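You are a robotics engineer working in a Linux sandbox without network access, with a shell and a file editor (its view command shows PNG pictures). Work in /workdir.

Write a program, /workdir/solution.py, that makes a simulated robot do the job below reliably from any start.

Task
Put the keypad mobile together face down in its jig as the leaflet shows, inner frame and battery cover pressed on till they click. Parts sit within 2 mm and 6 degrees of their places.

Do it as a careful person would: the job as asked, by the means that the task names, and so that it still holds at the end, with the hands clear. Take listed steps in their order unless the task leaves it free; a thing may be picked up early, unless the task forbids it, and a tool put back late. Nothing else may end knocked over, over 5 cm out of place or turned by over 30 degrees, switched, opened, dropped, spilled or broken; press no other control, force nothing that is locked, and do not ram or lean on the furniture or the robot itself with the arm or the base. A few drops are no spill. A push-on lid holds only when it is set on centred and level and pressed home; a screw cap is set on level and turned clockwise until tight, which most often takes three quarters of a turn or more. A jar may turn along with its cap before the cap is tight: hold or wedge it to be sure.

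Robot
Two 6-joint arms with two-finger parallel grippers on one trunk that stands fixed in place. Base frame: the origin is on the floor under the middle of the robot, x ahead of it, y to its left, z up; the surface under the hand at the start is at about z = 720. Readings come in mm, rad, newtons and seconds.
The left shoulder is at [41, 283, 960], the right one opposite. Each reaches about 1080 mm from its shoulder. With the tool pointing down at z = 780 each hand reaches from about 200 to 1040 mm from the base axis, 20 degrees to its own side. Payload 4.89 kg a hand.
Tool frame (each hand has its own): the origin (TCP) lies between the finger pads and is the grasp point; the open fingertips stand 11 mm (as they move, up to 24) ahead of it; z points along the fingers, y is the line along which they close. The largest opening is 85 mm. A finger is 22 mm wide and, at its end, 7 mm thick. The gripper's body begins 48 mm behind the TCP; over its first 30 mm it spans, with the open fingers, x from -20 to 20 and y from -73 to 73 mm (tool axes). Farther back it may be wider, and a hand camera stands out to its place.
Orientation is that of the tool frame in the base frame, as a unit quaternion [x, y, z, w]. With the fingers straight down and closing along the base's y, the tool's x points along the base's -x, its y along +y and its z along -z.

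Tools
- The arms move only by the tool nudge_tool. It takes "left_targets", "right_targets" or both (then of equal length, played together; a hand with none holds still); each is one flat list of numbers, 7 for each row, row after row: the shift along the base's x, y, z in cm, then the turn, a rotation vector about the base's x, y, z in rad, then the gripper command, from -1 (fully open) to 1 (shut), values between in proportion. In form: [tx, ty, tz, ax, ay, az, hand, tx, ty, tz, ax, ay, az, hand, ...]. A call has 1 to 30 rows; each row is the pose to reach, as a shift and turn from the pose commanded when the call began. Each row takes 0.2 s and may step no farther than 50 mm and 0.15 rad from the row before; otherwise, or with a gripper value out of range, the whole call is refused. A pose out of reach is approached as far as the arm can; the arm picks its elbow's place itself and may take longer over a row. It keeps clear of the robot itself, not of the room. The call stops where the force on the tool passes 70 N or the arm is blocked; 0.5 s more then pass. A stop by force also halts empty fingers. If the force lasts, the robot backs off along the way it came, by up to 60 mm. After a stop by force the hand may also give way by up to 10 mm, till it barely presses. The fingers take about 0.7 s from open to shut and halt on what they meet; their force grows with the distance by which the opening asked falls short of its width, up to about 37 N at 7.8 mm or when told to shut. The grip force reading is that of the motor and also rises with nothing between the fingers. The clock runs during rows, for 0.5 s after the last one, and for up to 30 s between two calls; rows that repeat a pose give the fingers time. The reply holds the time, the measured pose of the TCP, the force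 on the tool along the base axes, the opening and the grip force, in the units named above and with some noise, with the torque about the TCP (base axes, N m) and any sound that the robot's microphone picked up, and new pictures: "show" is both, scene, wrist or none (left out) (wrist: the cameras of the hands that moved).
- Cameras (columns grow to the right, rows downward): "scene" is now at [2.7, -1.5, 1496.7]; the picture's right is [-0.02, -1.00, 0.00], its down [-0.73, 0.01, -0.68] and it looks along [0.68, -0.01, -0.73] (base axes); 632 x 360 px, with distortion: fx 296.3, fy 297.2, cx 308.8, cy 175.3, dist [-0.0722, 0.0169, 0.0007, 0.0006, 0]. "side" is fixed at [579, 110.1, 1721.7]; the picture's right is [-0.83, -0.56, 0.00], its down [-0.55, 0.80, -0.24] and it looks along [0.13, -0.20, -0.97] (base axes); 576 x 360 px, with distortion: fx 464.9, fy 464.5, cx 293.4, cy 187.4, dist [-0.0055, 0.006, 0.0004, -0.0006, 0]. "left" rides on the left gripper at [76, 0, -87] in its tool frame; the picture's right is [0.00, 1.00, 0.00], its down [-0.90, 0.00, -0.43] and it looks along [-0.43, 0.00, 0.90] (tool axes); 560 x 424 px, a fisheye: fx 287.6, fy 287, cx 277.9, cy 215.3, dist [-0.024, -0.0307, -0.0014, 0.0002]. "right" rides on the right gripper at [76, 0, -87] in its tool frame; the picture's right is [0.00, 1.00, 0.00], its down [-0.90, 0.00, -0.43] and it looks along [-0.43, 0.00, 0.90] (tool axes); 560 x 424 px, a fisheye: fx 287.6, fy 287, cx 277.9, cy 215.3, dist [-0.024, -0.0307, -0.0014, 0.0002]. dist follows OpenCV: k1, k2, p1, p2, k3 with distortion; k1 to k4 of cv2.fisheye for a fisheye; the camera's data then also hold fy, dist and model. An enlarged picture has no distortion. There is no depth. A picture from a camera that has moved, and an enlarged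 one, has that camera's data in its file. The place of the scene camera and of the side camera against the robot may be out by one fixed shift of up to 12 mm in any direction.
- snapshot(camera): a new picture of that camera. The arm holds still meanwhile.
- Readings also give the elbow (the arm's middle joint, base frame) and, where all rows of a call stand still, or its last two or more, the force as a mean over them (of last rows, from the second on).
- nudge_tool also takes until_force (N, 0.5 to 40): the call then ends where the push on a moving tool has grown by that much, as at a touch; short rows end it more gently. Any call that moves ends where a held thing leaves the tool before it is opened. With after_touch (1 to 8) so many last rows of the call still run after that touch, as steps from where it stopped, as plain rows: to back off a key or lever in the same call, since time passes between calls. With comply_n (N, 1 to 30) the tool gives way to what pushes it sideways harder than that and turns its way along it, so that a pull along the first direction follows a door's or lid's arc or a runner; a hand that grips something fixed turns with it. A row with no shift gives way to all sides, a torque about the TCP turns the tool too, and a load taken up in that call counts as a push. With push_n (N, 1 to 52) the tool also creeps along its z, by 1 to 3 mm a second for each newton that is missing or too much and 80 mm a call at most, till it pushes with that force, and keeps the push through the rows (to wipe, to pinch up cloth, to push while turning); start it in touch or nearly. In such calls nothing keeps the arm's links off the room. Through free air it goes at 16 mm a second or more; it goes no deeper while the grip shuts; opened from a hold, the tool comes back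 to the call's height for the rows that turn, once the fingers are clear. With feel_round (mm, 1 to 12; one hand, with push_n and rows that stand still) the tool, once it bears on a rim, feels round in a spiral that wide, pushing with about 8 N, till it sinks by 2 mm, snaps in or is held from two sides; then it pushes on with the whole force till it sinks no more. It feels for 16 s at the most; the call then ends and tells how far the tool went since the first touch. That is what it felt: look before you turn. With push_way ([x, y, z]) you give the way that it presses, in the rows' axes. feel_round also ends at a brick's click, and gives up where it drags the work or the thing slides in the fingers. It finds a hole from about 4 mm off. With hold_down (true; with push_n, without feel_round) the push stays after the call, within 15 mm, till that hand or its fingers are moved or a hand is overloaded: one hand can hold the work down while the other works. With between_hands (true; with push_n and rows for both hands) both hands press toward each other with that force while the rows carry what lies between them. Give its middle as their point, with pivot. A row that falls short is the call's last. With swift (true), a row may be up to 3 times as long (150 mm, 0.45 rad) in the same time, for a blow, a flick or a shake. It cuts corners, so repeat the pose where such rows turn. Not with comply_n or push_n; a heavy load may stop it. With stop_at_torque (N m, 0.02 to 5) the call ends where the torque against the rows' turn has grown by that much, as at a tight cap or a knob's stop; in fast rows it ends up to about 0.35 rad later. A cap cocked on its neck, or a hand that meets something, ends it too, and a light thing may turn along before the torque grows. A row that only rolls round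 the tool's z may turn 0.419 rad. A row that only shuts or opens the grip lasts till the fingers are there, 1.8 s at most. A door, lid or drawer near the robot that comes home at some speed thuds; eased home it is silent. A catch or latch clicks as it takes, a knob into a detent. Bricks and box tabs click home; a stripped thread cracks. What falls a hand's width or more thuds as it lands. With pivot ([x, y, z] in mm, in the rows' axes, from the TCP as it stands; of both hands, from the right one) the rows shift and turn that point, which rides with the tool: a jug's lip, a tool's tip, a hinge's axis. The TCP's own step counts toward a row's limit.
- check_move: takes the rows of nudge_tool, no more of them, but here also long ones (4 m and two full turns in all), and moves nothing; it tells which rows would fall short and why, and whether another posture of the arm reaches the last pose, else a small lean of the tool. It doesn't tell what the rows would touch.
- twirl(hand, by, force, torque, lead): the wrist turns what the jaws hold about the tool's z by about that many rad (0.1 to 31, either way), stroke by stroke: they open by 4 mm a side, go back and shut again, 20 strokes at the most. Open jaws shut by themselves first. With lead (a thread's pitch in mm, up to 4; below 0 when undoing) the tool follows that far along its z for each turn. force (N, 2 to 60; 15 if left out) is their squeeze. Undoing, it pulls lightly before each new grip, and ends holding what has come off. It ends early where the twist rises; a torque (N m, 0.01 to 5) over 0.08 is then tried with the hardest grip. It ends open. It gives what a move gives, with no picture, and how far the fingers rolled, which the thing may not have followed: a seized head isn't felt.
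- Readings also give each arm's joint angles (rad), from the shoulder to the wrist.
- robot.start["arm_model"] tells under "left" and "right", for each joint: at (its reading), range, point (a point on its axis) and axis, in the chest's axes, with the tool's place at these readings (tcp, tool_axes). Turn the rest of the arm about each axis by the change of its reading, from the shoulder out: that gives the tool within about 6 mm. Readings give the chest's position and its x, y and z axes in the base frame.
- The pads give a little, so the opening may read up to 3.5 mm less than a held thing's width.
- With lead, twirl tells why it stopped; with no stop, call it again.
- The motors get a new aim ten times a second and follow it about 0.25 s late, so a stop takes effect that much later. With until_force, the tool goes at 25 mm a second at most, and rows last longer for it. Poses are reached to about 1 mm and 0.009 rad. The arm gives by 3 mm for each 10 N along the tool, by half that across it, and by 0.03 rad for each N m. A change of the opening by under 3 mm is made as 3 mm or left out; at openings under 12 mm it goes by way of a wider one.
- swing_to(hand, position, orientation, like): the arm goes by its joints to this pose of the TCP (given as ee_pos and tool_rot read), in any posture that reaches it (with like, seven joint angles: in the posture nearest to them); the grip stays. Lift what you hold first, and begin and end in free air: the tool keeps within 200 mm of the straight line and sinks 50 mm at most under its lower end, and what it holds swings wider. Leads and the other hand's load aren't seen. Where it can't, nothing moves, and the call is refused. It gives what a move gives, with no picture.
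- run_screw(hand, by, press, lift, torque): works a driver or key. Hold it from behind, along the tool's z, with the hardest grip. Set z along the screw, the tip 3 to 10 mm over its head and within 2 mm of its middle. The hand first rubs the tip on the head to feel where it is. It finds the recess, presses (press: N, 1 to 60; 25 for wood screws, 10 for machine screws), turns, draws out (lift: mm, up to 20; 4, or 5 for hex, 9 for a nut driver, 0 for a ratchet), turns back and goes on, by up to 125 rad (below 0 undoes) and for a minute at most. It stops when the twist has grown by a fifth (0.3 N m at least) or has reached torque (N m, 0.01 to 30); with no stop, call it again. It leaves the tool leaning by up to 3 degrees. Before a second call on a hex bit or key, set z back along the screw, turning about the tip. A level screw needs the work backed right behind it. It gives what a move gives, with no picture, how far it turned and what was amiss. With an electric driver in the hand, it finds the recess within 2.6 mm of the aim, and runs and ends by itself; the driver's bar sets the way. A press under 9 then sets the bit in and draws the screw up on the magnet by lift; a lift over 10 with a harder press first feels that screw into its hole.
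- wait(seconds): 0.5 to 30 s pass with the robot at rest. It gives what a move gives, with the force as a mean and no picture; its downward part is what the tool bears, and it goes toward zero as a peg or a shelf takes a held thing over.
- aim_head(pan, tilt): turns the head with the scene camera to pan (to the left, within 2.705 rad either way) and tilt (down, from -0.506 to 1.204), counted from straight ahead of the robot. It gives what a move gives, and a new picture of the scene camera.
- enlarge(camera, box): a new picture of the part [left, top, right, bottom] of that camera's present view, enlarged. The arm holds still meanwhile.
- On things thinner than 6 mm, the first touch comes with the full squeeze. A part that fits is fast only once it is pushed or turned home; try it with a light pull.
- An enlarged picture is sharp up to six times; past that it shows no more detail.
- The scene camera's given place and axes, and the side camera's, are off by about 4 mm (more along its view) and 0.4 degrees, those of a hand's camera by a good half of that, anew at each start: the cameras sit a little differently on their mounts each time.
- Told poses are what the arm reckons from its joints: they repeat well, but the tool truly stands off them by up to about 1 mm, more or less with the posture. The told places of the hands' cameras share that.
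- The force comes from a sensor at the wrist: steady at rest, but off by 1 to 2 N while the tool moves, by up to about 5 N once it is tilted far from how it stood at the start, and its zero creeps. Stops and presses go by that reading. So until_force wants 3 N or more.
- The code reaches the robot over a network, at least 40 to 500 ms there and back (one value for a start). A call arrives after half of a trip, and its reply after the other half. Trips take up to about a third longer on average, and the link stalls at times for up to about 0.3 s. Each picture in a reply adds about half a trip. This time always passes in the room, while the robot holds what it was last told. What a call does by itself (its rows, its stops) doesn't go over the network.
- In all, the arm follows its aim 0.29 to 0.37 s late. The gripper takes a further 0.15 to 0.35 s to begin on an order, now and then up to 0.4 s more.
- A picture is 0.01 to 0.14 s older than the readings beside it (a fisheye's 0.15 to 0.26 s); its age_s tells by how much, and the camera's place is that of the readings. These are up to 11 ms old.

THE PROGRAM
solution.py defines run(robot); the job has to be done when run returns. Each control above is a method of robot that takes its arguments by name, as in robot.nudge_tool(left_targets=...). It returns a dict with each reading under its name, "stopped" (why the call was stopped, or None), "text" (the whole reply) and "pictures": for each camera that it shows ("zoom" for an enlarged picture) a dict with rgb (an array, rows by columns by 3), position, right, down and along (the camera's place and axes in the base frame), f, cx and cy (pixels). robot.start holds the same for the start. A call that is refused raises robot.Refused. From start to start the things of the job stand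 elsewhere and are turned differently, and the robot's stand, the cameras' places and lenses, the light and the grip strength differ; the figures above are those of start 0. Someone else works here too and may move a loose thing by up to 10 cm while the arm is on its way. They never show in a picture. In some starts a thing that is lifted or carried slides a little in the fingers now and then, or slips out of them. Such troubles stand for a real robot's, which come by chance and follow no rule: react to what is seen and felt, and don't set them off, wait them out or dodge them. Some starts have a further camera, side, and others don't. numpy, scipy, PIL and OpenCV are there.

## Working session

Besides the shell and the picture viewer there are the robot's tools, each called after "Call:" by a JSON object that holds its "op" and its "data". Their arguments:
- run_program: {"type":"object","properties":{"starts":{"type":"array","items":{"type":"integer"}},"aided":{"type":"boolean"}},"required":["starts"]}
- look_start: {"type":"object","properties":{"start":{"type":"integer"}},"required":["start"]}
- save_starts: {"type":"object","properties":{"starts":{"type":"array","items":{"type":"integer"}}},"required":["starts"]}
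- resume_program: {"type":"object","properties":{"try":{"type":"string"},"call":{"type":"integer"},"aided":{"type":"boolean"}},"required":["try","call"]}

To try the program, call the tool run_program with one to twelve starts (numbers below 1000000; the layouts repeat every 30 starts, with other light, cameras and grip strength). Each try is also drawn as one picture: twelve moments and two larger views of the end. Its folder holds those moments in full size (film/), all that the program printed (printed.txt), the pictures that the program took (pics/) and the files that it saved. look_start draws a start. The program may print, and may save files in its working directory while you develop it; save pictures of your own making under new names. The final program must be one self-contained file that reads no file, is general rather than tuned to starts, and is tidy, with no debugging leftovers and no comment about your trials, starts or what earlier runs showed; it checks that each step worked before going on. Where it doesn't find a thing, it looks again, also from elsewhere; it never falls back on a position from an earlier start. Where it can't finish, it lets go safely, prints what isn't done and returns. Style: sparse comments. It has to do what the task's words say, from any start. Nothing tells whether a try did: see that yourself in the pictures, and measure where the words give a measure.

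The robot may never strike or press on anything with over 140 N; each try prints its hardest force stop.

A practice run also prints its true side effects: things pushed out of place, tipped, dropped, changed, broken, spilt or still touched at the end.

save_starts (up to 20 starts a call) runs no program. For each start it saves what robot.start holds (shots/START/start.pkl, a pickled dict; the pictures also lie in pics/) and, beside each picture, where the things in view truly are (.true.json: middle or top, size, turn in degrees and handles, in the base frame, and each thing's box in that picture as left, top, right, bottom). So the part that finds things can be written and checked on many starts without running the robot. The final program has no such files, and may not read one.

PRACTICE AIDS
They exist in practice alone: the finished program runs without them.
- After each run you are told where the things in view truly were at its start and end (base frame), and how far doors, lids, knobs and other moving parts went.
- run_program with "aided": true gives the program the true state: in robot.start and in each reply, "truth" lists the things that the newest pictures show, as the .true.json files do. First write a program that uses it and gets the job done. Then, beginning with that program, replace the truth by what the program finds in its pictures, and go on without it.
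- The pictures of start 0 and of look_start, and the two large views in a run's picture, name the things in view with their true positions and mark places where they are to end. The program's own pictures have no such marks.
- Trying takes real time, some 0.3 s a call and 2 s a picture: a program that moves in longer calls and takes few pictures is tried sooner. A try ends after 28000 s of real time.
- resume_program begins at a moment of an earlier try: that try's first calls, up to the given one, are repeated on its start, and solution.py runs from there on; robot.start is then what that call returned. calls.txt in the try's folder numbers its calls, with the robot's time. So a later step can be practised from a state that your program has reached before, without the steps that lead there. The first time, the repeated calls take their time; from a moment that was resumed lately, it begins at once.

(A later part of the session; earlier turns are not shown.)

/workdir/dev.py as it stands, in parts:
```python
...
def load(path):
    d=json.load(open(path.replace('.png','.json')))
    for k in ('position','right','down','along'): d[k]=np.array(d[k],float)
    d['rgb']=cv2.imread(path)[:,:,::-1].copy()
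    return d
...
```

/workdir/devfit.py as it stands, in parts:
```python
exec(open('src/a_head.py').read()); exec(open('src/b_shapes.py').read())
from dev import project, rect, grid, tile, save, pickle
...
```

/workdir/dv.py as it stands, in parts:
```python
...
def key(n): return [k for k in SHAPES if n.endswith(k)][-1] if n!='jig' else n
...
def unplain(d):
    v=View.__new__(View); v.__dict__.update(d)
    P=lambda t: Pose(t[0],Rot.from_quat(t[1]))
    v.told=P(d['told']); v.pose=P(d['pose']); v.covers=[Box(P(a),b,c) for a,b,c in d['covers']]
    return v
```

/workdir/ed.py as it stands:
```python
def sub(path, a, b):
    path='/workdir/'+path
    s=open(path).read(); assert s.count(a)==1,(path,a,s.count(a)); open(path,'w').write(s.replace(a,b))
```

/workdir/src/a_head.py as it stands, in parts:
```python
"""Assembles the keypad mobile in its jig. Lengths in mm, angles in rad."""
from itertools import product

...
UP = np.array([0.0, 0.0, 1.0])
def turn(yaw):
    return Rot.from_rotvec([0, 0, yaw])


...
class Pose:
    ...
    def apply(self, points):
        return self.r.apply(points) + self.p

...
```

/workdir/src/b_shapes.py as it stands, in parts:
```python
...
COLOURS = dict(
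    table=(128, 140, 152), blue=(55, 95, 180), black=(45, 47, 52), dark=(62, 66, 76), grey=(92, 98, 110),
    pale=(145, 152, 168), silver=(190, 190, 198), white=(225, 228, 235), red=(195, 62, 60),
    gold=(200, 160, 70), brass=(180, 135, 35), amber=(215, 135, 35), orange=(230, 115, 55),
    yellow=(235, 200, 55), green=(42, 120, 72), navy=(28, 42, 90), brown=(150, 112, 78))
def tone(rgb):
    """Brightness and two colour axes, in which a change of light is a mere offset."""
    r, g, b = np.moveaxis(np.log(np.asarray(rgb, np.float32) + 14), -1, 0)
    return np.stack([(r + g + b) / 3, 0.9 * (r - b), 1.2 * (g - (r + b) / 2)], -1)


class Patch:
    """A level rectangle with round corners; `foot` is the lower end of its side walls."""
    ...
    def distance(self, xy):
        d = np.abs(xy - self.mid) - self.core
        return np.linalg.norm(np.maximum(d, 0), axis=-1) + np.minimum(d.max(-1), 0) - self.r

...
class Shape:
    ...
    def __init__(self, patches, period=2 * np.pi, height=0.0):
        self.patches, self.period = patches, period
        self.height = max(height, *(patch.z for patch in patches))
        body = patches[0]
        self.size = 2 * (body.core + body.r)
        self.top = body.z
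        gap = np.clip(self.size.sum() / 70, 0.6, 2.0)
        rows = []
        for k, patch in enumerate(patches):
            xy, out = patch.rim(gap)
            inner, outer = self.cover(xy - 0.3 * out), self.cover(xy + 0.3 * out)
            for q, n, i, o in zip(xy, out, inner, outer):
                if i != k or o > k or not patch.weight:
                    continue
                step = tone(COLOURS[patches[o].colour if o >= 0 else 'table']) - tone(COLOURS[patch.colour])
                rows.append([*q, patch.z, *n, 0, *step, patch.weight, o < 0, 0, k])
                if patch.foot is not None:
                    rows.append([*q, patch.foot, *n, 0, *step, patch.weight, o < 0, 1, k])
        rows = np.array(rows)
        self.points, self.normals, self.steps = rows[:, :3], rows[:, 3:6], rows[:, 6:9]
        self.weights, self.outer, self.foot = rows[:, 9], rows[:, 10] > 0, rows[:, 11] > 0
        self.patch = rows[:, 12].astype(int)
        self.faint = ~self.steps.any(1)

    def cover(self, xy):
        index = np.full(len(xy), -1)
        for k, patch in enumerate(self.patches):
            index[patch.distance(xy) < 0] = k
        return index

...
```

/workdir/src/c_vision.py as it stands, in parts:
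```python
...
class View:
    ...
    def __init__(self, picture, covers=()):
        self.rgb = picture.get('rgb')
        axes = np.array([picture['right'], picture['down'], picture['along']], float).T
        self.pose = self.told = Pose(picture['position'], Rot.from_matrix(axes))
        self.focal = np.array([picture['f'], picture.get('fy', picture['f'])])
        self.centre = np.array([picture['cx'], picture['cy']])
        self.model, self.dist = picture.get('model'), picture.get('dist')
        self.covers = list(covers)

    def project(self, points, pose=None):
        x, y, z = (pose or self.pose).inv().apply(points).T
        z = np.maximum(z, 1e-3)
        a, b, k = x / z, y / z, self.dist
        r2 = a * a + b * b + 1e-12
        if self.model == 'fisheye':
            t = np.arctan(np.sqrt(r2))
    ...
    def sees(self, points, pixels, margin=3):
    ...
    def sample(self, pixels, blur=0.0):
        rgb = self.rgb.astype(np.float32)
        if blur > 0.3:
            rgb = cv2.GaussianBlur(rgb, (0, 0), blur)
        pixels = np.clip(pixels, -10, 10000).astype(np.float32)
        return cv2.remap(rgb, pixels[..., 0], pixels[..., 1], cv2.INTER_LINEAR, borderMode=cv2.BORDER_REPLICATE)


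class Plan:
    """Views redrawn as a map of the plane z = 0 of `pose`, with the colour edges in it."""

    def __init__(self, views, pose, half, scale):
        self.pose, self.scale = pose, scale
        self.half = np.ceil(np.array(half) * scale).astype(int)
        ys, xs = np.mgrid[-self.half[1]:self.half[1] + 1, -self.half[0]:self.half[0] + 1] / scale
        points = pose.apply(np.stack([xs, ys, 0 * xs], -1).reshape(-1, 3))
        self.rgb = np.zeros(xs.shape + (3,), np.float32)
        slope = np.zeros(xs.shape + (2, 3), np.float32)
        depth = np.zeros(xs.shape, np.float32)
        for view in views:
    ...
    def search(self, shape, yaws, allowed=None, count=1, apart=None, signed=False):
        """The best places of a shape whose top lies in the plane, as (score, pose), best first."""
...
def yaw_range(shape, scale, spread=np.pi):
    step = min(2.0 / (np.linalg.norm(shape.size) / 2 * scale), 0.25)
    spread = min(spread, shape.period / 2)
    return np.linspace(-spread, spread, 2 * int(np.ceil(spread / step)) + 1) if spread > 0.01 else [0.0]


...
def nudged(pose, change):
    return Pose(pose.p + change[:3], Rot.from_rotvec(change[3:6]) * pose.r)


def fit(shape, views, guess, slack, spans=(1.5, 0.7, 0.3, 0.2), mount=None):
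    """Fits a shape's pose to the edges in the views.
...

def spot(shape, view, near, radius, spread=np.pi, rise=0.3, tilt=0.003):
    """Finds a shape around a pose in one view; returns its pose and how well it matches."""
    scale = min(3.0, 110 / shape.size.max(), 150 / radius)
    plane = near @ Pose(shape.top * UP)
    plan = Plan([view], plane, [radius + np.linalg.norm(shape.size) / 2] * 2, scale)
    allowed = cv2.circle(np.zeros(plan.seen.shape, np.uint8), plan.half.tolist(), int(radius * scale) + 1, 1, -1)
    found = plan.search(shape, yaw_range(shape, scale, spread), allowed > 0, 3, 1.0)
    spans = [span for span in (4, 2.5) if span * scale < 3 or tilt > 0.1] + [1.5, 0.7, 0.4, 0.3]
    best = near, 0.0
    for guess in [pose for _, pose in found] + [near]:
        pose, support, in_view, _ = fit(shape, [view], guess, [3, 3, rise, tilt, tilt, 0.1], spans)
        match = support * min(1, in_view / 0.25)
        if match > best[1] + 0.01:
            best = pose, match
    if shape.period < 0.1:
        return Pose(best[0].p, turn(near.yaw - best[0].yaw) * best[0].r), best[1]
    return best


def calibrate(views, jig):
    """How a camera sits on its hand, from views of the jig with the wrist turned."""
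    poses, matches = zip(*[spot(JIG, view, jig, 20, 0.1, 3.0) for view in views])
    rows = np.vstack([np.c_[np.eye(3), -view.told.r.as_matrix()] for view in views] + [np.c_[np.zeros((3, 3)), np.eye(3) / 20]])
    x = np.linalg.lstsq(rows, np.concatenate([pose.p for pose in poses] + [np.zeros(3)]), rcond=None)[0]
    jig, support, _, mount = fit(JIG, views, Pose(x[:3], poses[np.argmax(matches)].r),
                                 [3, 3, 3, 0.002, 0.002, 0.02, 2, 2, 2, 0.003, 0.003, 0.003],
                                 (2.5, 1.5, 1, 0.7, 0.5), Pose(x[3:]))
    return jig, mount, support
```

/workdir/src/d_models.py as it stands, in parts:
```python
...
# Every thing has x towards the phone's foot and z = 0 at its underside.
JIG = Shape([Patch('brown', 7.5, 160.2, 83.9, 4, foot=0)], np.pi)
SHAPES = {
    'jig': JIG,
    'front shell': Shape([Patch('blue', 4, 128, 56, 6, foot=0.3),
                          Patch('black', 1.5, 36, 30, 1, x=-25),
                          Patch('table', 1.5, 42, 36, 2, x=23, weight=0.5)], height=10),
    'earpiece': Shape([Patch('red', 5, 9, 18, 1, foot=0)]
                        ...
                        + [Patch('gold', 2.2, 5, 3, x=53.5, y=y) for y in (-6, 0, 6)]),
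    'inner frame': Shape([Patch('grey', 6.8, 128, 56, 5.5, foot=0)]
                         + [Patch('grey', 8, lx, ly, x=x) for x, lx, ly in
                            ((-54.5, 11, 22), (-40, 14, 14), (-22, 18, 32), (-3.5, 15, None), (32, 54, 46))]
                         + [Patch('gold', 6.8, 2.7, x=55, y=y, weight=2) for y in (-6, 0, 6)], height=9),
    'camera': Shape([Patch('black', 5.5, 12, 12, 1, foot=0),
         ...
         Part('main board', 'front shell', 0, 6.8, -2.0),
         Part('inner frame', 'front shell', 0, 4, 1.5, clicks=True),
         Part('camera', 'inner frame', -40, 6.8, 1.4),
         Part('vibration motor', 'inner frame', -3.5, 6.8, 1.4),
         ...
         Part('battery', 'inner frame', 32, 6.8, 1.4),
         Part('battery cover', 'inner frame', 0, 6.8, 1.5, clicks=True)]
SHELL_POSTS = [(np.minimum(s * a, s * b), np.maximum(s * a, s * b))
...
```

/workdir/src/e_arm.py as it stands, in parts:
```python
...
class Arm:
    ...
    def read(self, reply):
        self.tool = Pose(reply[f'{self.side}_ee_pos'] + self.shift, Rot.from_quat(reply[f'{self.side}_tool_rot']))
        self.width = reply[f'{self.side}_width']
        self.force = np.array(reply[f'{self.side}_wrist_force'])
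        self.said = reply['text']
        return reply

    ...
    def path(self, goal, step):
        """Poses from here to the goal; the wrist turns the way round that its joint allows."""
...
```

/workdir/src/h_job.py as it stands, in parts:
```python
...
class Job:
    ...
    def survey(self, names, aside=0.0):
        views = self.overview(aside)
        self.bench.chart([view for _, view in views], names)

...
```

```bash
cd /workdir && python - <<'EOF'
from ed import sub
b='src/b_shapes.py'
sub(b,'''        self.faint = ~self.steps.any(1)
''','''        self.faint = ~self.steps.any(1)
        xy = np.array(list(product(np.linspace(-0.43, 0.43, 12), repeat=2))) * self.size
        xy = xy[np.all([np.abs(patch.distance(xy)) > 0.5 for patch in patches], 0) & (self.cover(xy) >= 0)]
        self.face = np.c_[xy, [patches[k].z for k in self.cover(xy)]]
        self.tones = tone([COLOURS[patches[k].colour] for k in self.cover(xy)])
''')
c='src/c_vision.py'
sub(c,'''        self.covers = list(covers)

''','''        self.covers = list(covers)

    def past(self, covers):
        view = copy(self)
        view.covers = self.covers + covers
        return view

''')
sub(c,'''borderMode=cv2.BORDER_REPLICATE)

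''','''borderMode=cv2.BORDER_REPLICATE)

    def likeness(self, shape, pose):
        """How well the colours at a place suit a shape; the most common colour in view is the table's."""
        points = pose.apply(shape.face)
        pixels = self.project(points)
        seen = self.sees(points, pixels)
        if seen.mean() < 0.3:
            return 0.0
        light = np.median(tone(self.rgb[::8, ::8]), (0, 1)) - tone(COLOURS['table'])
        off = tone(self.sample(pixels[None, seen]))[0] - light - shape.tones[seen]
        return float(np.exp(-0.5 * ((off / [0.55, 0.35, 0.25])**2).sum(1)).mean())

''')
sub(c,"    return Pose(pose.p + change[:3], Rot.from_rotvec(change[3:6]) * pose.r)","    return pose @ Pose(change[:3], Rot.from_rotvec(change[3:6]))")
s=open(c).read()
i=s.index("def spot("); j=s.index("def calibrate(")
s=s[:i]+'''def spot(shape, view, near, reach, spread=np.pi, rise=0.3, tilt=0.003):
    """Finds a shape in one view, within `reach` of a pose along its x and y and turned by up to
    `spread`. Returns its pose and how well it matches."""
    reach, tilt = np.broadcast_to(reach, 2), np.broadcast_to(tilt, 2)
    scale = min(3.0, 110 / shape.size.max(), 150 / reach.max())
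    plan = Plan([view], near @ Pose(shape.top * UP), reach + np.linalg.norm(shape.size) / 2, scale)
    cells = np.dstack(np.indices(plan.seen.shape)[::-1])
    allowed = (np.abs(cells - plan.half) <= reach * scale).all(2)
    wide = reach.min() > 30
    found = plan.search(shape, yaw_range(shape, scale, spread), allowed, 6 if wide else 3, None if wide else 1.0, wide)
    guesses = [pose for _, pose in found]
    if spread > 3 and shape.period > 4:
        guesses += [pose @ Pose([0, 0, 0], turn(np.pi)) for pose in guesses[:2]]
    slack = [*np.minimum(reach, 3), rise, *tilt, min(spread, shape.period / 2, 0.1)]
    spans = [span for span in (4, 2.5) if span * scale < 3 or rise > 1.5] + [1.5, 0.7, 0.4, 0.3]
    best = near, 0.0
    for guess in [near] + guesses:
        pose, support, in_view, _ = fit(shape, [view], guess, slack, spans)
        match = support * min(1, in_view / 0.25) * (min(1, 0.4 + 1.2 * view.likeness(shape, pose)) if wide else 1)
        if match > best[1] + 0.01:
            best = pose, match
    return best


'''+s[j:]
open(c,'w').write(s)
sub('src/a_head.py',"from itertools import product","from copy import copy\nfrom itertools import product")
d='src/d_models.py'
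sub(d,"Patch('brown', 7.5, 160.2, 83.9, 4, foot=0)","Patch('brown', 7.8, 160, 83.9, 4, foot=0)")
sub(d,"Patch('blue', 4, 128, 56, 6, foot=0.3)","Patch('blue', 4.1, 128, 56, 6.8, foot=0.3)")
sub(d,"Patch('grey', 6.8, 128, 56, 5.5, foot=0)","Patch('grey', 7.2, 128, 56, 6.5, foot=0)")
sub(d,"Patch('gold', 6.8, 2.7, x=55, y=y, weight=2) for y in (-6, 0, 6)], height=9)","Patch('gold', 7.2, 2.7, x=55, y=y, weight=2) for y in (-6, 0, 6)], height=9.3)")
s=open(d).read()
s=s.replace("6.8, 1.4)","7.2, 1.4)").replace("0, 6.8, 1.5, clicks","0, 7.2, 1.5, clicks").replace("0, 4, 1.5, clicks","0, 4.5, 1.5, clicks")
open(d,'w').write(s)
EOF
cat > tmp/s2.py <<'EOF'
import sys; sys.path.insert(0,'/workdir')
from dv import *
np.set_printoptions(precision=2,suppress=True,linewidth=200)
from collections import defaultdict
offs=defaultdict(list); R=defaultdict(list)
for s in (2,4,9,13,14):
    d=pickle.load(open(f'runs/009_start{s}/survey.pkl','rb'))
    V=[unplain(v) for v in d['survey']]
    T={key(t['name']):t for t in d['truth'] if 'size' in t and 'label' not in t['name']}
    plans={}
    for n,sh in SHAPES.items():
        if n=='jig': continue
        sc=1.0 if sh.size.max()<25 else 0.65 if sh.size.max()<60 else 0.45
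        z=729.6 if 'board' in n else 725
        if (sc,z) not in plans: plans[sc,z]=Plan(V,Pose([745,0,z]),[300,440],sc)
        r=plans[sc,z].search(sh,yaw_range(sh,sc),count=5,signed=True)
        c=np.array(T[n]['centre'])
        good=[(a,max(v.likeness(sh,b) for v in V)) for a,b in r if np.linalg.norm((b.p-c)[:2])<7]
        bad=[(a,max(v.likeness(sh,b) for v in V)) for a,b in r if np.linalg.norm((b.p-c)[:2])>=7]
        R[n].append('%s|%.2f,%.2f'%('%.2f,%.2f'%good[0] if good else '----',*max(bad,key=lambda b:b[0]*(0.4+1.2*b[1]))))
        for a,b in r:
            if np.linalg.norm((b.p-c)[:2])<7:
                for v in V:
                    pts=b.apply(sh.face); px=v.project(pts)
                    if v.sees(pts,px).all():
                        light=np.median(tone(v.rgb[::8,::8]),(0,1))-tone(COLOURS['table'])
                        t=tone(v.sample(px[None]))[0]-light
                        for k in np.unique(sh.cover(sh.face[:,:2])):
                            offs[sh.patches[k].colour,n].append(np.median((t-sh.tones)[sh.cover(sh.face[:,:2])==k],0))
for n in R: print('%-16s'%n,'  '.join(R[n]))
for k in sorted(offs): print(k,len(offs[k]),np.median(offs[k],0),np.std(offs[k],0))
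EOF
python tmp/s2.py
```

```text
front shell      0.80,0.85|0.63,0.58  0.91,0.89|0.65,0.59  0.96,0.78|0.61,0.53  0.82,0.77|0.57,0.60  0.89,0.79|0.58,0.55
earpiece         0.83,0.56|0.51,0.41  0.70,0.62|0.51,0.37  0.83,0.53|0.54,0.37  0.71,0.50|0.50,0.39  0.66,0.50|0.55,0.67
charging socket  0.85,0.66|0.46,0.37  0.87,0.75|0.46,0.48  0.83,0.71|0.47,0.71  0.78,0.74|0.41,0.60  0.72,0.64|0.46,0.71
display          0.77,0.78|0.47,0.75  0.79,0.79|0.45,0.71  0.77,0.89|0.48,0.77  0.80,0.83|0.50,0.76  0.83,0.92|0.51,0.80
keypad           0.83,0.85|0.45,0.85  0.81,0.95|0.46,0.76  0.80,0.97|0.45,0.86  0.79,0.98|0.43,0.94  0.64,0.96|0.46,0.78
main board       0.89,0.76|0.42,0.58  0.90,0.76|0.40,0.56  0.88,0.87|0.38,0.59  0.85,0.81|0.39,0.49  0.86,0.76|0.39,0.71
inner frame      0.55,0.95|0.44,0.43  0.53,0.97|0.41,0.54  0.53,0.93|0.49,0.49  0.55,0.91|0.39,0.52  ----|0.53,0.97
camera           0.62,0.71|0.31,0.45  0.67,0.75|0.31,0.21  0.65,0.73|0.45,0.37  0.65,0.77|0.43,0.44  0.65,0.60|0.39,0.56
vibration motor  0.70,0.27|0.45,0.24  0.80,0.28|0.48,0.27  0.68,0.24|0.51,0.30  0.57,0.15|0.64,0.29  0.68,0.23|0.41,0.50
torch lamp       0.82,0.36|0.44,0.26  0.77,0.30|0.52,0.13  0.61,0.27|0.37,0.21  0.74,0.27|0.52,0.18  0.71,0.29|0.51,0.12
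ringer           0.66,0.62|0.22,0.76  0.66,0.76|0.22,0.77  0.67,0.76|0.24,0.71  0.72,0.76|0.28,0.33  0.65,0.78|0.27,0.57
battery          0.56,0.90|0.39,0.73  0.63,0.86|0.44,0.76  0.66,0.89|0.51,0.68  0.67,0.88|0.39,0.69  0.63,0.96|0.44,0.62
battery cover    0.89,0.88|0.64,0.57  0.91,0.90|0.70,0.56  0.90,0.81|0.70,0.46  0.85,0.96|0.60,0.56  0.90,0.83|0.66,0.49
('amber', 'display') 7 [ 0.07 -0.44 -0.17] [0.16 0.2  0.1 ]
('black', 'camera') 13 [ 0.73 -0.04  0.02] [0.26 0.03 0.01]
('black', 'front shell') 4 [-0.03 -0.11  0.02] [0.47 0.06 0.06]
('black', 'vibration motor') 10 [0.24 0.29 0.1 ] [0.29 0.16 0.06]
('blue', 'battery cover') 6 [-0.01  0.15 -0.01] [0.21 0.17 0.02]
('blue', 'front shell') 4 [-0.03  0.22 -0.03] [0.2  0.12 0.05]
('brass', 'vibration motor') 10 [ 0.05 -0.86 -0.35] [0.3  0.22 0.09]
('dark', 'keypad') 42 [0.22 0.02 0.02] [0.38 0.03 0.01]
('gold', 'charging socket') 7 [ 0.16 -0.71 -0.19] [0.22 0.15 0.05]
('gold', 'earpiece') 22 [-0.14 -0.17 -0.51] [0.3  0.3  0.14]
('gold', 'inner frame') 6 [-0.18 -0.9  -0.33] [0.14 0.05 0.02]
('gold', 'main board') 10 [-0.2  -0.61  0.07] [0.14 0.18 0.09]
('green', 'main board') 5 [ 0.11  0.05 -0.14] [0.09 0.02 0.04]
('grey', 'inner frame') 18 [-0.05 -0.02  0.  ] [0.09 0.03 0.01]
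('navy', 'camera') 13 [0.28 0.4  0.09] [0.27 0.2  0.05]
('orange', 'ringer') 9 [ 0.15 -0.79 -0.05] [0.12 0.12 0.02]
('pale', 'keypad') 6 [-0.09  0.    0.01] [0.12 0.   0.  ]
('pale', 'ringer') 9 [-0.05  0.06  0.01] [0.12 0.02 0.  ]
('red', 'battery') 8 [ 0.14 -0.19  0.11] [0.16 0.11 0.05]
('red', 'earpiece') 11 [ 0.08 -0.22  0.22] [0.2  0.15 0.06]
('silver', 'battery cover') 6 [-0.26 -0.14 -0.01] [0.42 0.11 0.02]
('silver', 'camera') 13 [-0.34 -0.11 -0.  ] [0.23 0.04 0.01]
('silver', 'charging socket') 7 [-0.23 -0.05  0.02] [0.15 0.05 0.01]
('silver', 'display') 7 [-0.1  -0.04  0.02] [0.16 0.04 0.01]
('silver', 'main board') 10 [-0.17 -0.04  0.02] [0.13 0.01 0.01]
('table', 'front shell') 4 [ 0.01 -0.01 -0.  ] [0.12 0.02 0.06]
('white', 'battery') 8 [-0.11 -0.07 -0.01] [0.07 0.05 0.01]
('white', 'battery cover') 6 [-0.16 -0.02  0.02] [0.15 0.15 0.03]
('white', 'torch lamp') 34 [-0.15  0.1   0.08] [0.29 0.22 0.12]
('yellow', 'torch lamp') 17 [ 0.11 -0.77 -0.35] [0.09 0.12 0.06]
```

```bash
cd /workdir && ls && cat mk.sh && wc -l src/*.py devlog.py && cat src/a_head.py src/b_shapes.py
```

```text
alltruth.pkl
cal1.py
cal1b.py
cal1c.py
cal1d.py
dev.py
devfit.py
devlog.py
dv.py
ed.py
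ex1.py
ex2.py
ex3.py
ex4.py
ex5.py
ex6.py
lib0.py
mk.sh
mont.py
ov.py
ov2.py
pics
runs
shots
show.py
solution.py
src
start0
t1.py
tmp
#!/bin/sh
cd /workdir; cat src/[a-z]_*.py devlog.py $1 > solution.py; python -c "import solution"
   71 src/a_head.py
   86 src/b_shapes.py
  270 src/c_vision.py
   73 src/d_models.py
  168 src/e_arm.py
   89 src/f_bench.py
   62 src/g_grasp.py
  298 src/h_job.py
   89 devlog.py
 1206 total
"""Assembles the keypad mobile in its jig. Lengths in mm, angles in rad."""
from copy import copy
from itertools import product

import cv2
import numpy as np
from scipy.ndimage import gaussian_filter1d
from scipy.spatial.transform import Rotation as Rot

TABLE = 720.0
UP = np.array([0.0, 0.0, 1.0])


def turn(yaw):
    return Rot.from_rotvec([0, 0, yaw])


def wrap(angle, period=2 * np.pi):
    return (angle + period / 2) % period - period / 2


class Pose:
    def __init__(self, p, r=None):
        self.p = np.array(p, float)
        self.r = Rot.identity() if r is None else r

    def __matmul__(self, other):
        return Pose(self.apply(other.p), self.r * other.r)

    def apply(self, points):
        return self.r.apply(points) + self.p

    def inv(self):
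        return Pose(-self.r.inv().apply(self.p), self.r.inv())

    def moved(self, shift):
        return Pose(self.p + shift, self.r)

    @property
    def yaw(self):
        x = self.r.apply([1, 0, 0])
        return np.arctan2(x[1], x[0])

    @property
    def tilt(self):
        return np.arccos(np.clip(self.r.apply(UP)[2], -1, 1))


class Box:
    def __init__(self, pose, low, high):
        self.pose, self.low, self.high = pose, np.array(low, float), np.array(high, float)

    def gap(self, points):
        """How far points lie outside the box; below zero inside."""
        local = self.pose.inv().apply(points)
        return np.maximum(self.low - local, local - self.high).max(-1)

    def hides(self, eye, points):
        start = self.pose.inv().apply(eye)
        ray = self.pose.inv().apply(points) - start
        ray[np.abs(ray) < 1e-9] = 1e-9
        a, b = (self.low - start) / ray, (self.high - start) / ray
        enter, leave = np.minimum(a, b).max(1), np.maximum(a, b).min(1)
        return (enter < leave) & (enter < 1) & (leave > 0)

    def corners(self):
        return self.pose.apply(list(product(*zip(self.low, self.high))))


class Trouble(Exception):
    pass

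# ---------------------------------------------------------------- shapes

COLOURS = dict(
    table=(128, 140, 152), blue=(55, 95, 180), black=(45, 47, 52), dark=(62, 66, 76), grey=(92, 98, 110),
    pale=(145, 152, 168), silver=(190, 190, 198), white=(225, 228, 235), red=(195, 62, 60),
    gold=(200, 160, 70), brass=(180, 135, 35), amber=(215, 135, 35), orange=(230, 115, 55),
    yellow=(235, 200, 55), green=(42, 120, 72), navy=(28, 42, 90), brown=(150, 112, 78))


def tone(rgb):
    """Brightness and two colour axes, in which a change of light is a mere offset."""
    r, g, b = np.moveaxis(np.log(np.asarray(rgb, np.float32) + 14), -1, 0)
    return np.stack([(r + g + b) / 3, 0.9 * (r - b), 1.2 * (g - (r + b) / 2)], -1)


class Patch:
    """A level rectangle with round corners; `foot` is the lower end of its side walls."""

    def __init__(self, colour, z, lx, ly=None, r=0.0, x=0.0, y=0.0, foot=None, weight=1.0):
        self.colour, self.z, self.foot, self.weight = colour, z, foot, weight
        self.mid = np.array([x, y], float)
        self.r = lx / 2 if ly is None else max(r, 0.01)
        self.core = np.array([lx, ly or lx]) / 2 - self.r

    def distance(self, xy):
        d = np.abs(xy - self.mid) - self.core
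        return np.linalg.norm(np.maximum(d, 0), axis=-1) + np.minimum(d.max(-1), 0) - self.r

    def rim(self, gap):
        points, normals = [], []
        for k, sign in enumerate([(1, 1), (-1, 1), (-1, -1), (1, -1)]):
            corner = self.mid + self.core * sign
            n = int(round(self.r * np.pi / 2 / min(gap, 0.6 * self.r + 0.5)))
            for a in (k + (np.arange(n) + 0.5) / max(n, 1)) * np.pi / 2:
                normals.append(np.array([np.cos(a), np.sin(a)]))
                points.append(corner + self.r * normals[-1])
            out = np.array([np.cos((k + 1) * np.pi / 2), np.sin((k + 1) * np.pi / 2)])
            length = 2 * self.core[k % 2]
            n = int(round(length / gap))
            for t in (np.arange(n) + 0.5) / max(n, 1) * length:
                normals.append(out)
                points.append(corner + self.r * out + t * np.array([-out[1], out[0]]))
        return np.array(points), np.array(normals)


class Shape:
    """The edges and colours of a thing seen from above; later patches cover earlier ones."""

    def __init__(self, patches, period=2 * np.pi, height=0.0):
        self.patches, self.period = patches, period
        self.height = max(height, *(patch.z for patch in patches))
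        body = patches[0]
        self.size = 2 * (body.core + body.r)
        self.top = body.z
        gap = np.clip(self.size.sum() / 70, 0.6, 2.0)
        rows = []
        for k, patch in enumerate(patches):
            xy, out = patch.rim(gap)
            inner, outer = self.cover(xy - 0.3 * out), self.cover(xy + 0.3 * out)
            for q, n, i, o in zip(xy, out, inner, outer):
                if i != k or o > k or not patch.weight:
                    continue
                step = tone(COLOURS[patches[o].colour if o >= 0 else 'table']) - tone(COLOURS[patch.colour])
                rows.append([*q, patch.z, *n, 0, *step, patch.weight, o < 0, 0, k])
                if patch.foot is not None:
                    rows.append([*q, patch.foot, *n, 0, *step, patch.weight, o < 0, 1, k])
        rows = np.array(rows)
        self.points, self.normals, self.steps = rows[:, :3], rows[:, 3:6], rows[:, 6:9]
        self.weights, self.outer, self.foot = rows[:, 9], rows[:, 10] > 0, rows[:, 11] > 0
        self.patch = rows[:, 12].astype(int)
        self.faint = ~self.steps.any(1)
        xy = np.array(list(product(np.linspace(-0.43, 0.43, 12), repeat=2))) * self.size
        xy = xy[np.all([np.abs(patch.distance(xy)) > 0.5 for patch in patches], 0) & (self.cover(xy) >= 0)]
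        self.face = np.c_[xy, [patches[k].z for k in self.cover(xy)]]
        self.tones = tone([COLOURS[patches[k].colour] for k in self.cover(xy)])

    def cover(self, xy):
        index = np.full(len(xy), -1)
        for k, patch in enumerate(self.patches):
            index[patch.distance(xy) < 0] = k
        return index

    def box(self, pose, margin=0.0):
        half = self.size / 2 + margin
        return Box(pose, [*-half, 0], [*half, self.height])
```

```bash
cd /workdir && cat src/c_vision.py
```

```text
# ---------------------------------------------------------------- vision

class View:
    """One picture with its camera. `covers` are boxes that stand in the way."""

    def __init__(self, picture, covers=()):
        self.rgb = picture.get('rgb')
        axes = np.array([picture['right'], picture['down'], picture['along']], float).T
        self.pose = self.told = Pose(picture['position'], Rot.from_matrix(axes))
        self.focal = np.array([picture['f'], picture.get('fy', picture['f'])])
        self.centre = np.array([picture['cx'], picture['cy']])
        self.model, self.dist = picture.get('model'), picture.get('dist')
        self.covers = list(covers)

    def past(self, covers):
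        view = copy(self)
        view.covers = self.covers + covers
        return view

    def project(self, points, pose=None):
        x, y, z = (pose or self.pose).inv().apply(points).T
        z = np.maximum(z, 1e-3)
        a, b, k = x / z, y / z, self.dist
        r2 = a * a + b * b + 1e-12
        if self.model == 'fisheye':
            t = np.arctan(np.sqrt(r2))
            m = t * (1 + k[0] * t**2 + k[1] * t**4 + k[2] * t**6 + k[3] * t**8) / np.sqrt(r2)
            a, b = a * m, b * m
        elif k is not None:
            m = 1 + k[0] * r2 + k[1] * r2**2 + k[4] * r2**3
            a, b = (a * m + 2 * k[2] * a * b + k[3] * (r2 + 2 * a * a),
                    b * m + 2 * k[3] * a * b + k[2] * (r2 + 2 * b * b))
        return self.centre + self.focal * np.stack([a, b], -1)

    def sees(self, points, pixels, margin=3):
        height, width = self.rgb.shape[:2]
        ok = (pixels > margin).all(1) & (pixels < [width - 1 - margin, height - 1 - margin]).all(1)
        if self.model == 'fisheye':
            ok &= np.linalg.norm(pixels - self.centre, axis=1) < 0.9 * self.focal[0]
        for cover in self.covers:
            ok[ok] = ~cover.hides(self.pose.p, points[ok])
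        return ok

    def detail(self, point):
        """Pixels to the millimetre at a point."""
        return self.focal[0] / max((self.pose.inv().apply(point))[2], 1)

    def sample(self, pixels, blur=0.0):
        rgb = self.rgb.astype(np.float32)
        if blur > 0.3:
            rgb = cv2.GaussianBlur(rgb, (0, 0), blur)
        pixels = np.clip(pixels, -10, 10000).astype(np.float32)
        return cv2.remap(rgb, pixels[..., 0], pixels[..., 1], cv2.INTER_LINEAR, borderMode=cv2.BORDER_REPLICATE)

    def likeness(self, shape, pose):
        """How well the colours at a place suit a shape; the most common colour in view is the table's."""
        points = pose.apply(shape.face)
        pixels = self.project(points)
        seen = self.sees(points, pixels)
        if seen.mean() < 0.3:
            return 0.0
        light = np.median(tone(self.rgb[::8, ::8]), (0, 1)) - tone(COLOURS['table'])
        off = tone(self.sample(pixels[None, seen]))[0] - light - shape.tones[seen]
        return float(np.exp(-0.5 * ((off / [0.55, 0.35, 0.25])**2).sum(1)).mean())


class Plan:
    """Views redrawn as a map of the plane z = 0 of `pose`, with the colour edges in it."""

    def __init__(self, views, pose, half, scale):
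        self.pose, self.scale = pose, scale
        self.half = np.ceil(np.array(half) * scale).astype(int)
        ys, xs = np.mgrid[-self.half[1]:self.half[1] + 1, -self.half[0]:self.half[0] + 1] / scale
        points = pose.apply(np.stack([xs, ys, 0 * xs], -1).reshape(-1, 3))
        self.rgb = np.zeros(xs.shape + (3,), np.float32)
        slope = np.zeros(xs.shape + (2, 3), np.float32)
        depth = np.zeros(xs.shape, np.float32)
        for view in views:
            pixels = view.project(points)
            seen = view.sees(points, pixels, 1).reshape(xs.shape)
            if not seen.any():
                continue
            inside = cv2.distanceTransform(seen.astype(np.uint8), cv2.DIST_C, 3)
            rgb = view.sample(pixels.reshape(xs.shape + (2,)), 0.4 * view.detail(points[seen.ravel()].mean(0)) / scale)
            smooth = tone(cv2.GaussianBlur(rgb, (0, 0), 0.9))
            use = (inside > depth) & (inside > 2)
            self.rgb[use], depth[use] = rgb[use], inside[use]
            slope[use] = np.stack(np.gradient(smooth, axis=(1, 0)), 2)[use]
        self.seen = depth > 0
        self.contrast = np.sqrt((slope**2).sum((2, 3)))
        unit = slope / np.hypot(self.contrast, 0.03)[:, :, None, None]
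        gx, gy = unit[:, :, 0], unit[:, :, 1]
        self.layers = [np.dstack([gx, (gx**2 - gy**2).sum(-1)]), np.dstack([gy, 2 * (gx * gy).sum(-1)])]

    def points(self, rows, columns):
        xy = (np.stack([columns, rows], -1) - self.half) / self.scale
        return self.pose.apply(np.c_[xy, np.zeros(len(xy))])

    def search(self, shape, yaws, allowed=None, count=1, apart=None, signed=False):
        """The best places of a shape whose top lies in the plane, as (score, pose), best first."""
        use = ~shape.foot & (np.abs(shape.points[:, 2] - shape.top) < 4)
        weights = shape.weights[use] / shape.weights[use].sum()
        steps = shape.steps[use] / (np.linalg.norm(shape.steps[use], axis=1, keepdims=True) + 1e-6)
        plain = np.where(shape.outer[use], 0.4 if signed else 1.0, shape.faint[use])
        reach = int(np.linalg.norm(shape.points[:, :2], axis=1).max() * self.scale) + 2
        if allowed is None:
            allowed = np.ones(self.seen.shape, bool)
        rows, columns = np.nonzero(allowed)
        if not len(rows):
            return []
        top, left, bottom, right = rows.min(), columns.min(), rows.max() + 1, columns.max() + 1
        layers = [np.pad(a, ((reach, reach), (reach, reach), (0, 0)))[top:bottom + 2 * reach, left:right + 2 * reach]
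                  for a in self.layers]
        best = np.full((bottom - top, right - left), -1, np.float32)
        best_yaw = np.zeros_like(best)
        for yaw in yaws:
            spot = np.rint(turn(yaw).apply(shape.points[use])[:, :2] * self.scale).astype(int) + reach
            nx, ny, _ = turn(yaw).apply(shape.normals[use]).T
            score = 0
            for layer, n, twice in zip(layers, (nx, ny), (nx**2 - ny**2, 2 * nx * ny)):
                kernel = np.zeros((2 * reach + 1, 2 * reach + 1, 4), np.float32)
                np.add.at(kernel, (spot[:, 1], spot[:, 0]),
                          np.c_[steps * (n * (1 - plain))[:, None], twice * plain] * weights[:, None])
                score = score + cv2.matchTemplate(layer, kernel, cv2.TM_CCORR)
            best_yaw[score > best] = yaw
            best = np.maximum(best, score)
        best[~allowed[top:bottom, left:right]] = -1
        found = []
        for _ in range(count):
            row, column = np.unravel_index(best.argmax(), best.shape)
            if best[row, column] <= 0:
                break
            r = self.pose.r * turn(best_yaw[row, column])
            at = self.points([row + top], [column + left])[0]
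            found.append((float(best[row, column]), Pose(at - r.apply(UP) * shape.top, r)))
            cv2.circle(best, (int(column), int(row)), int((apart or shape.size.min() * 0.6) * self.scale) + 1, -1, -1)
        return found


def yaw_range(shape, scale, spread=np.pi):
    step = min(2.0 / (np.linalg.norm(shape.size) / 2 * scale), 0.25)
    spread = min(spread, shape.period / 2)
    return np.linspace(-spread, spread, 2 * int(np.ceil(spread / step)) + 1) if spread > 0.01 else [0.0]


def find_edges(shape, view, pose, span):
    """Looks for each edge of the shape across its expected place, `span` mm to either side."""
    points, normals = pose.apply(shape.points), pose.r.apply(shape.normals)
    ray = view.pose.p - points
    facing = (ray * normals).sum(1) / np.linalg.norm(ray, axis=1)
    walled = np.array([p.foot is not None for p in shape.patches])[shape.patch]
    crease = walled & ~shape.foot & (facing > 0)
    pixels = view.project(points)
    shown = ~shape.faint & (~shape.foot | (facing > 0)) & (~crease | (facing > 0.15))
    index = np.nonzero(shown & view.sees(points, pixels, 5))[0]
    if not len(index):
        return index, np.zeros((0, 2)), np.zeros((0, 2)), np.zeros(0)
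    points, normals, pixels, crease = points[index], normals[index], pixels[index], crease[index]
    along = view.project(points + 0.1 * np.cross(pose.r.apply(UP), normals)) - pixels
    along /= np.linalg.norm(along, axis=1, keepdims=True)
    across = along[:, ::-1] * [1, -1]
    across *= np.sign(((view.project(points + 0.1 * normals) - pixels) * across).sum(1))[:, None]
    span = max(span * view.detail(pose.p), 1.5)
    offsets = np.arange(-np.ceil(span) - 3, np.ceil(span) + 3.1, 0.5)
    line = pixels[:, None] + offsets[:, None] * across[:, None]
    strips = view.sample(np.concatenate([line + k * along[:, None] for k in range(-2, 3)]))
    profile = strips.reshape((5,) + line.shape[:2] + (3,)).mean(0)
    slope = 2 * gaussian_filter1d(tone(profile), 1.8, axis=1, order=1)
    steps = np.where(crease[:, None], [-1.0, 0, 0], shape.steps[index])
    steps /= np.linalg.norm(steps, axis=1, keepdims=True) + 1e-6
    free = shape.outer[index] & ~crease
    response = np.where(free[:, None], np.linalg.norm(slope * [0.7, 1.3, 1.3], axis=2), (slope * steps[:, None]).sum(2))
    peaks = (response >= np.roll(response, 1, 1)) & (response >= np.roll(response, -1, 1)) & (np.abs(offsets) <= span)
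    rank = np.where(peaks, np.sqrt(np.maximum(response, 0)) * np.exp(-0.5 * (offsets / span)**2), 0)
    rows, at = np.arange(len(index)), rank.argmax(1)
    strength = np.where(rank.max(1) > 0, response[rows, at], 0)
    # The place comes from the plain grey levels, which blur shifts to neither side.
    plain = gaussian_filter1d(profile, 1.8, axis=1, order=1)
    plain = (plain * plain[rows, at][:, None]).sum(2)
    at = np.clip(at, 4, len(offsets) - 5)
    for _ in range(3):
        at = at + (plain[rows, at + 1] > plain[rows, at]) - (plain[rows, at - 1] > plain[rows, at])
    a, b, c = plain[rows, at - 1], plain[rows, at], plain[rows, at + 1]
    offset = offsets[at] + 0.5 * np.clip(0.5 * (a - c) / np.minimum(a - 2 * b + c, -1e-9), -1, 1)
    weight = shape.weights[index] * np.where(crease, 0.25, 1) * np.clip(strength / 0.02 - 0.4, 0, 1)
    return index, pixels + offset[:, None] * across, across, weight


def nudged(pose, change):
    return pose @ Pose(change[:3], Rot.from_rotvec(change[3:6]))


def fit(shape, views, guess, slack, spans=(1.5, 0.7, 0.3, 0.2), mount=None):
    """Fits a shape's pose to the edges in the views.

    `slack` is the doubt about the guess in x, y, z and the three turns. With `mount`, six more
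    values are fitted: how the camera truly sits. Returns the pose, the share of the edges in
    view that were found, the share in view, and the mount.
    """
    slack = np.array(slack, float)
    x = np.zeros(len(slack))

    def misses(x, edges):
        pose = nudged(guess, x)
        return np.concatenate([
            ((view.project(pose.apply(shape.points[index]), mount and view.told @ nudged(mount, x[6:])) - at)
             * across).sum(1) / view.detail(pose.p) for view, (index, at, across, _) in edges])

    for span in spans:
        if mount:
            for view in views:
                view.pose = view.told @ nudged(mount, x[6:])
        edges = [(view, find_edges(shape, view, nudged(guess, x), span)) for view in views]
        edges = [e for e in edges if len(e[1][0])]
        if sum(len(e[1][0]) for e in edges) < 12:
            return guess, 0.0, 0.0, mount
        weight = np.concatenate([e[1][3] for e in edges])
        pixel = 1 / np.mean([view.detail(guess.p) for view, _ in edges])
        width = max(span / 4, 0.4 * pixel)
        tiny = 1e-3 * slack
        miss = misses(x, edges)
        slopes = np.stack([(misses(x + d, edges) - miss) / d.sum() for d in np.diag(tiny)], 1)
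        change = np.zeros(len(x))
        for soft in (2, 1.5, 1, 1, 1):
            left = miss + slopes @ change
            w = weight / (1 + (left / (soft * width))**2)**2 / (3 * width)**2
            change = -np.linalg.solve(slopes.T @ (slopes * w[:, None]) + np.diag(slack**-2.0),
                                      slopes.T @ (w * miss) + x / slack**2)
        x = x + change
    index = np.concatenate([e[1][0] for e in edges])
    good = (np.abs(misses(x, edges)) < max(0.25, 1.2 * pixel)) & (weight > 0)
    support = (shape.weights[index] * good).sum() / shape.weights[index].sum()
    in_view = shape.weights[np.unique(index[~shape.foot[index]])].sum() / shape.weights[~shape.foot & ~shape.faint].sum()
    return nudged(guess, x), support, in_view, mount and nudged(mount, x[6:])


def spot(shape, view, near, reach, spread=np.pi, rise=0.3, tilt=0.003):
    """Finds a shape in one view, within `reach` of a pose along its x and y and turned by up to
    `spread`. Returns its pose and how well it matches."""
    reach, tilt = np.broadcast_to(reach, 2), np.broadcast_to(tilt, 2)
    scale = min(3.0, 110 / shape.size.max(), 150 / reach.max())
    plan = Plan([view], near @ Pose(shape.top * UP), reach + np.linalg.norm(shape.size) / 2, scale)
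    cells = np.dstack(np.indices(plan.seen.shape)[::-1])
    allowed = (np.abs(cells - plan.half) <= reach * scale).all(2)
    wide = reach.min() > 30
    found = plan.search(shape, yaw_range(shape, scale, spread), allowed, 6 if wide else 3, None if wide else 1.0, wide)
    guesses = [pose for _, pose in found]
    if spread > 3 and shape.period > 4:
        guesses += [pose @ Pose([0, 0, 0], turn(np.pi)) for pose in guesses[:2]]
    slack = [*np.minimum(reach, 3), rise, *tilt, min(spread, shape.period / 2, 0.1)]
    spans = [span for span in (4, 2.5) if span * scale < 3 or rise > 1.5] + [1.5, 0.7, 0.4, 0.3]
    best = near, 0.0
    for guess in [near] + guesses:
        pose, support, in_view, _ = fit(shape, [view], guess, slack, spans)
        match = support * min(1, in_view / 0.25) * (min(1, 0.4 + 1.2 * view.likeness(shape, pose)) if wide else 1)
        if match > best[1] + 0.01:
            best = pose, match
    return best


def calibrate(views, jig):
    """How a camera sits on its hand, from views of the jig with the wrist turned."""
    poses, matches = zip(*[spot(JIG, view, jig, 20, 0.1, 3.0) for view in views])
    rows = np.vstack([np.c_[np.eye(3), -view.told.r.as_matrix()] for view in views] + [np.c_[np.zeros((3, 3)), np.eye(3) / 20]])
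    x = np.linalg.lstsq(rows, np.concatenate([pose.p for pose in poses] + [np.zeros(3)]), rcond=None)[0]
    jig, support, _, mount = fit(JIG, views, Pose(x[:3], poses[np.argmax(matches)].r),
                                 [3, 3, 3, 0.002, 0.002, 0.02, 2, 2, 2, 0.003, 0.003, 0.003],
                                 (2.5, 1.5, 1, 0.7, 0.5), Pose(x[3:]))
    return jig, mount, support
```

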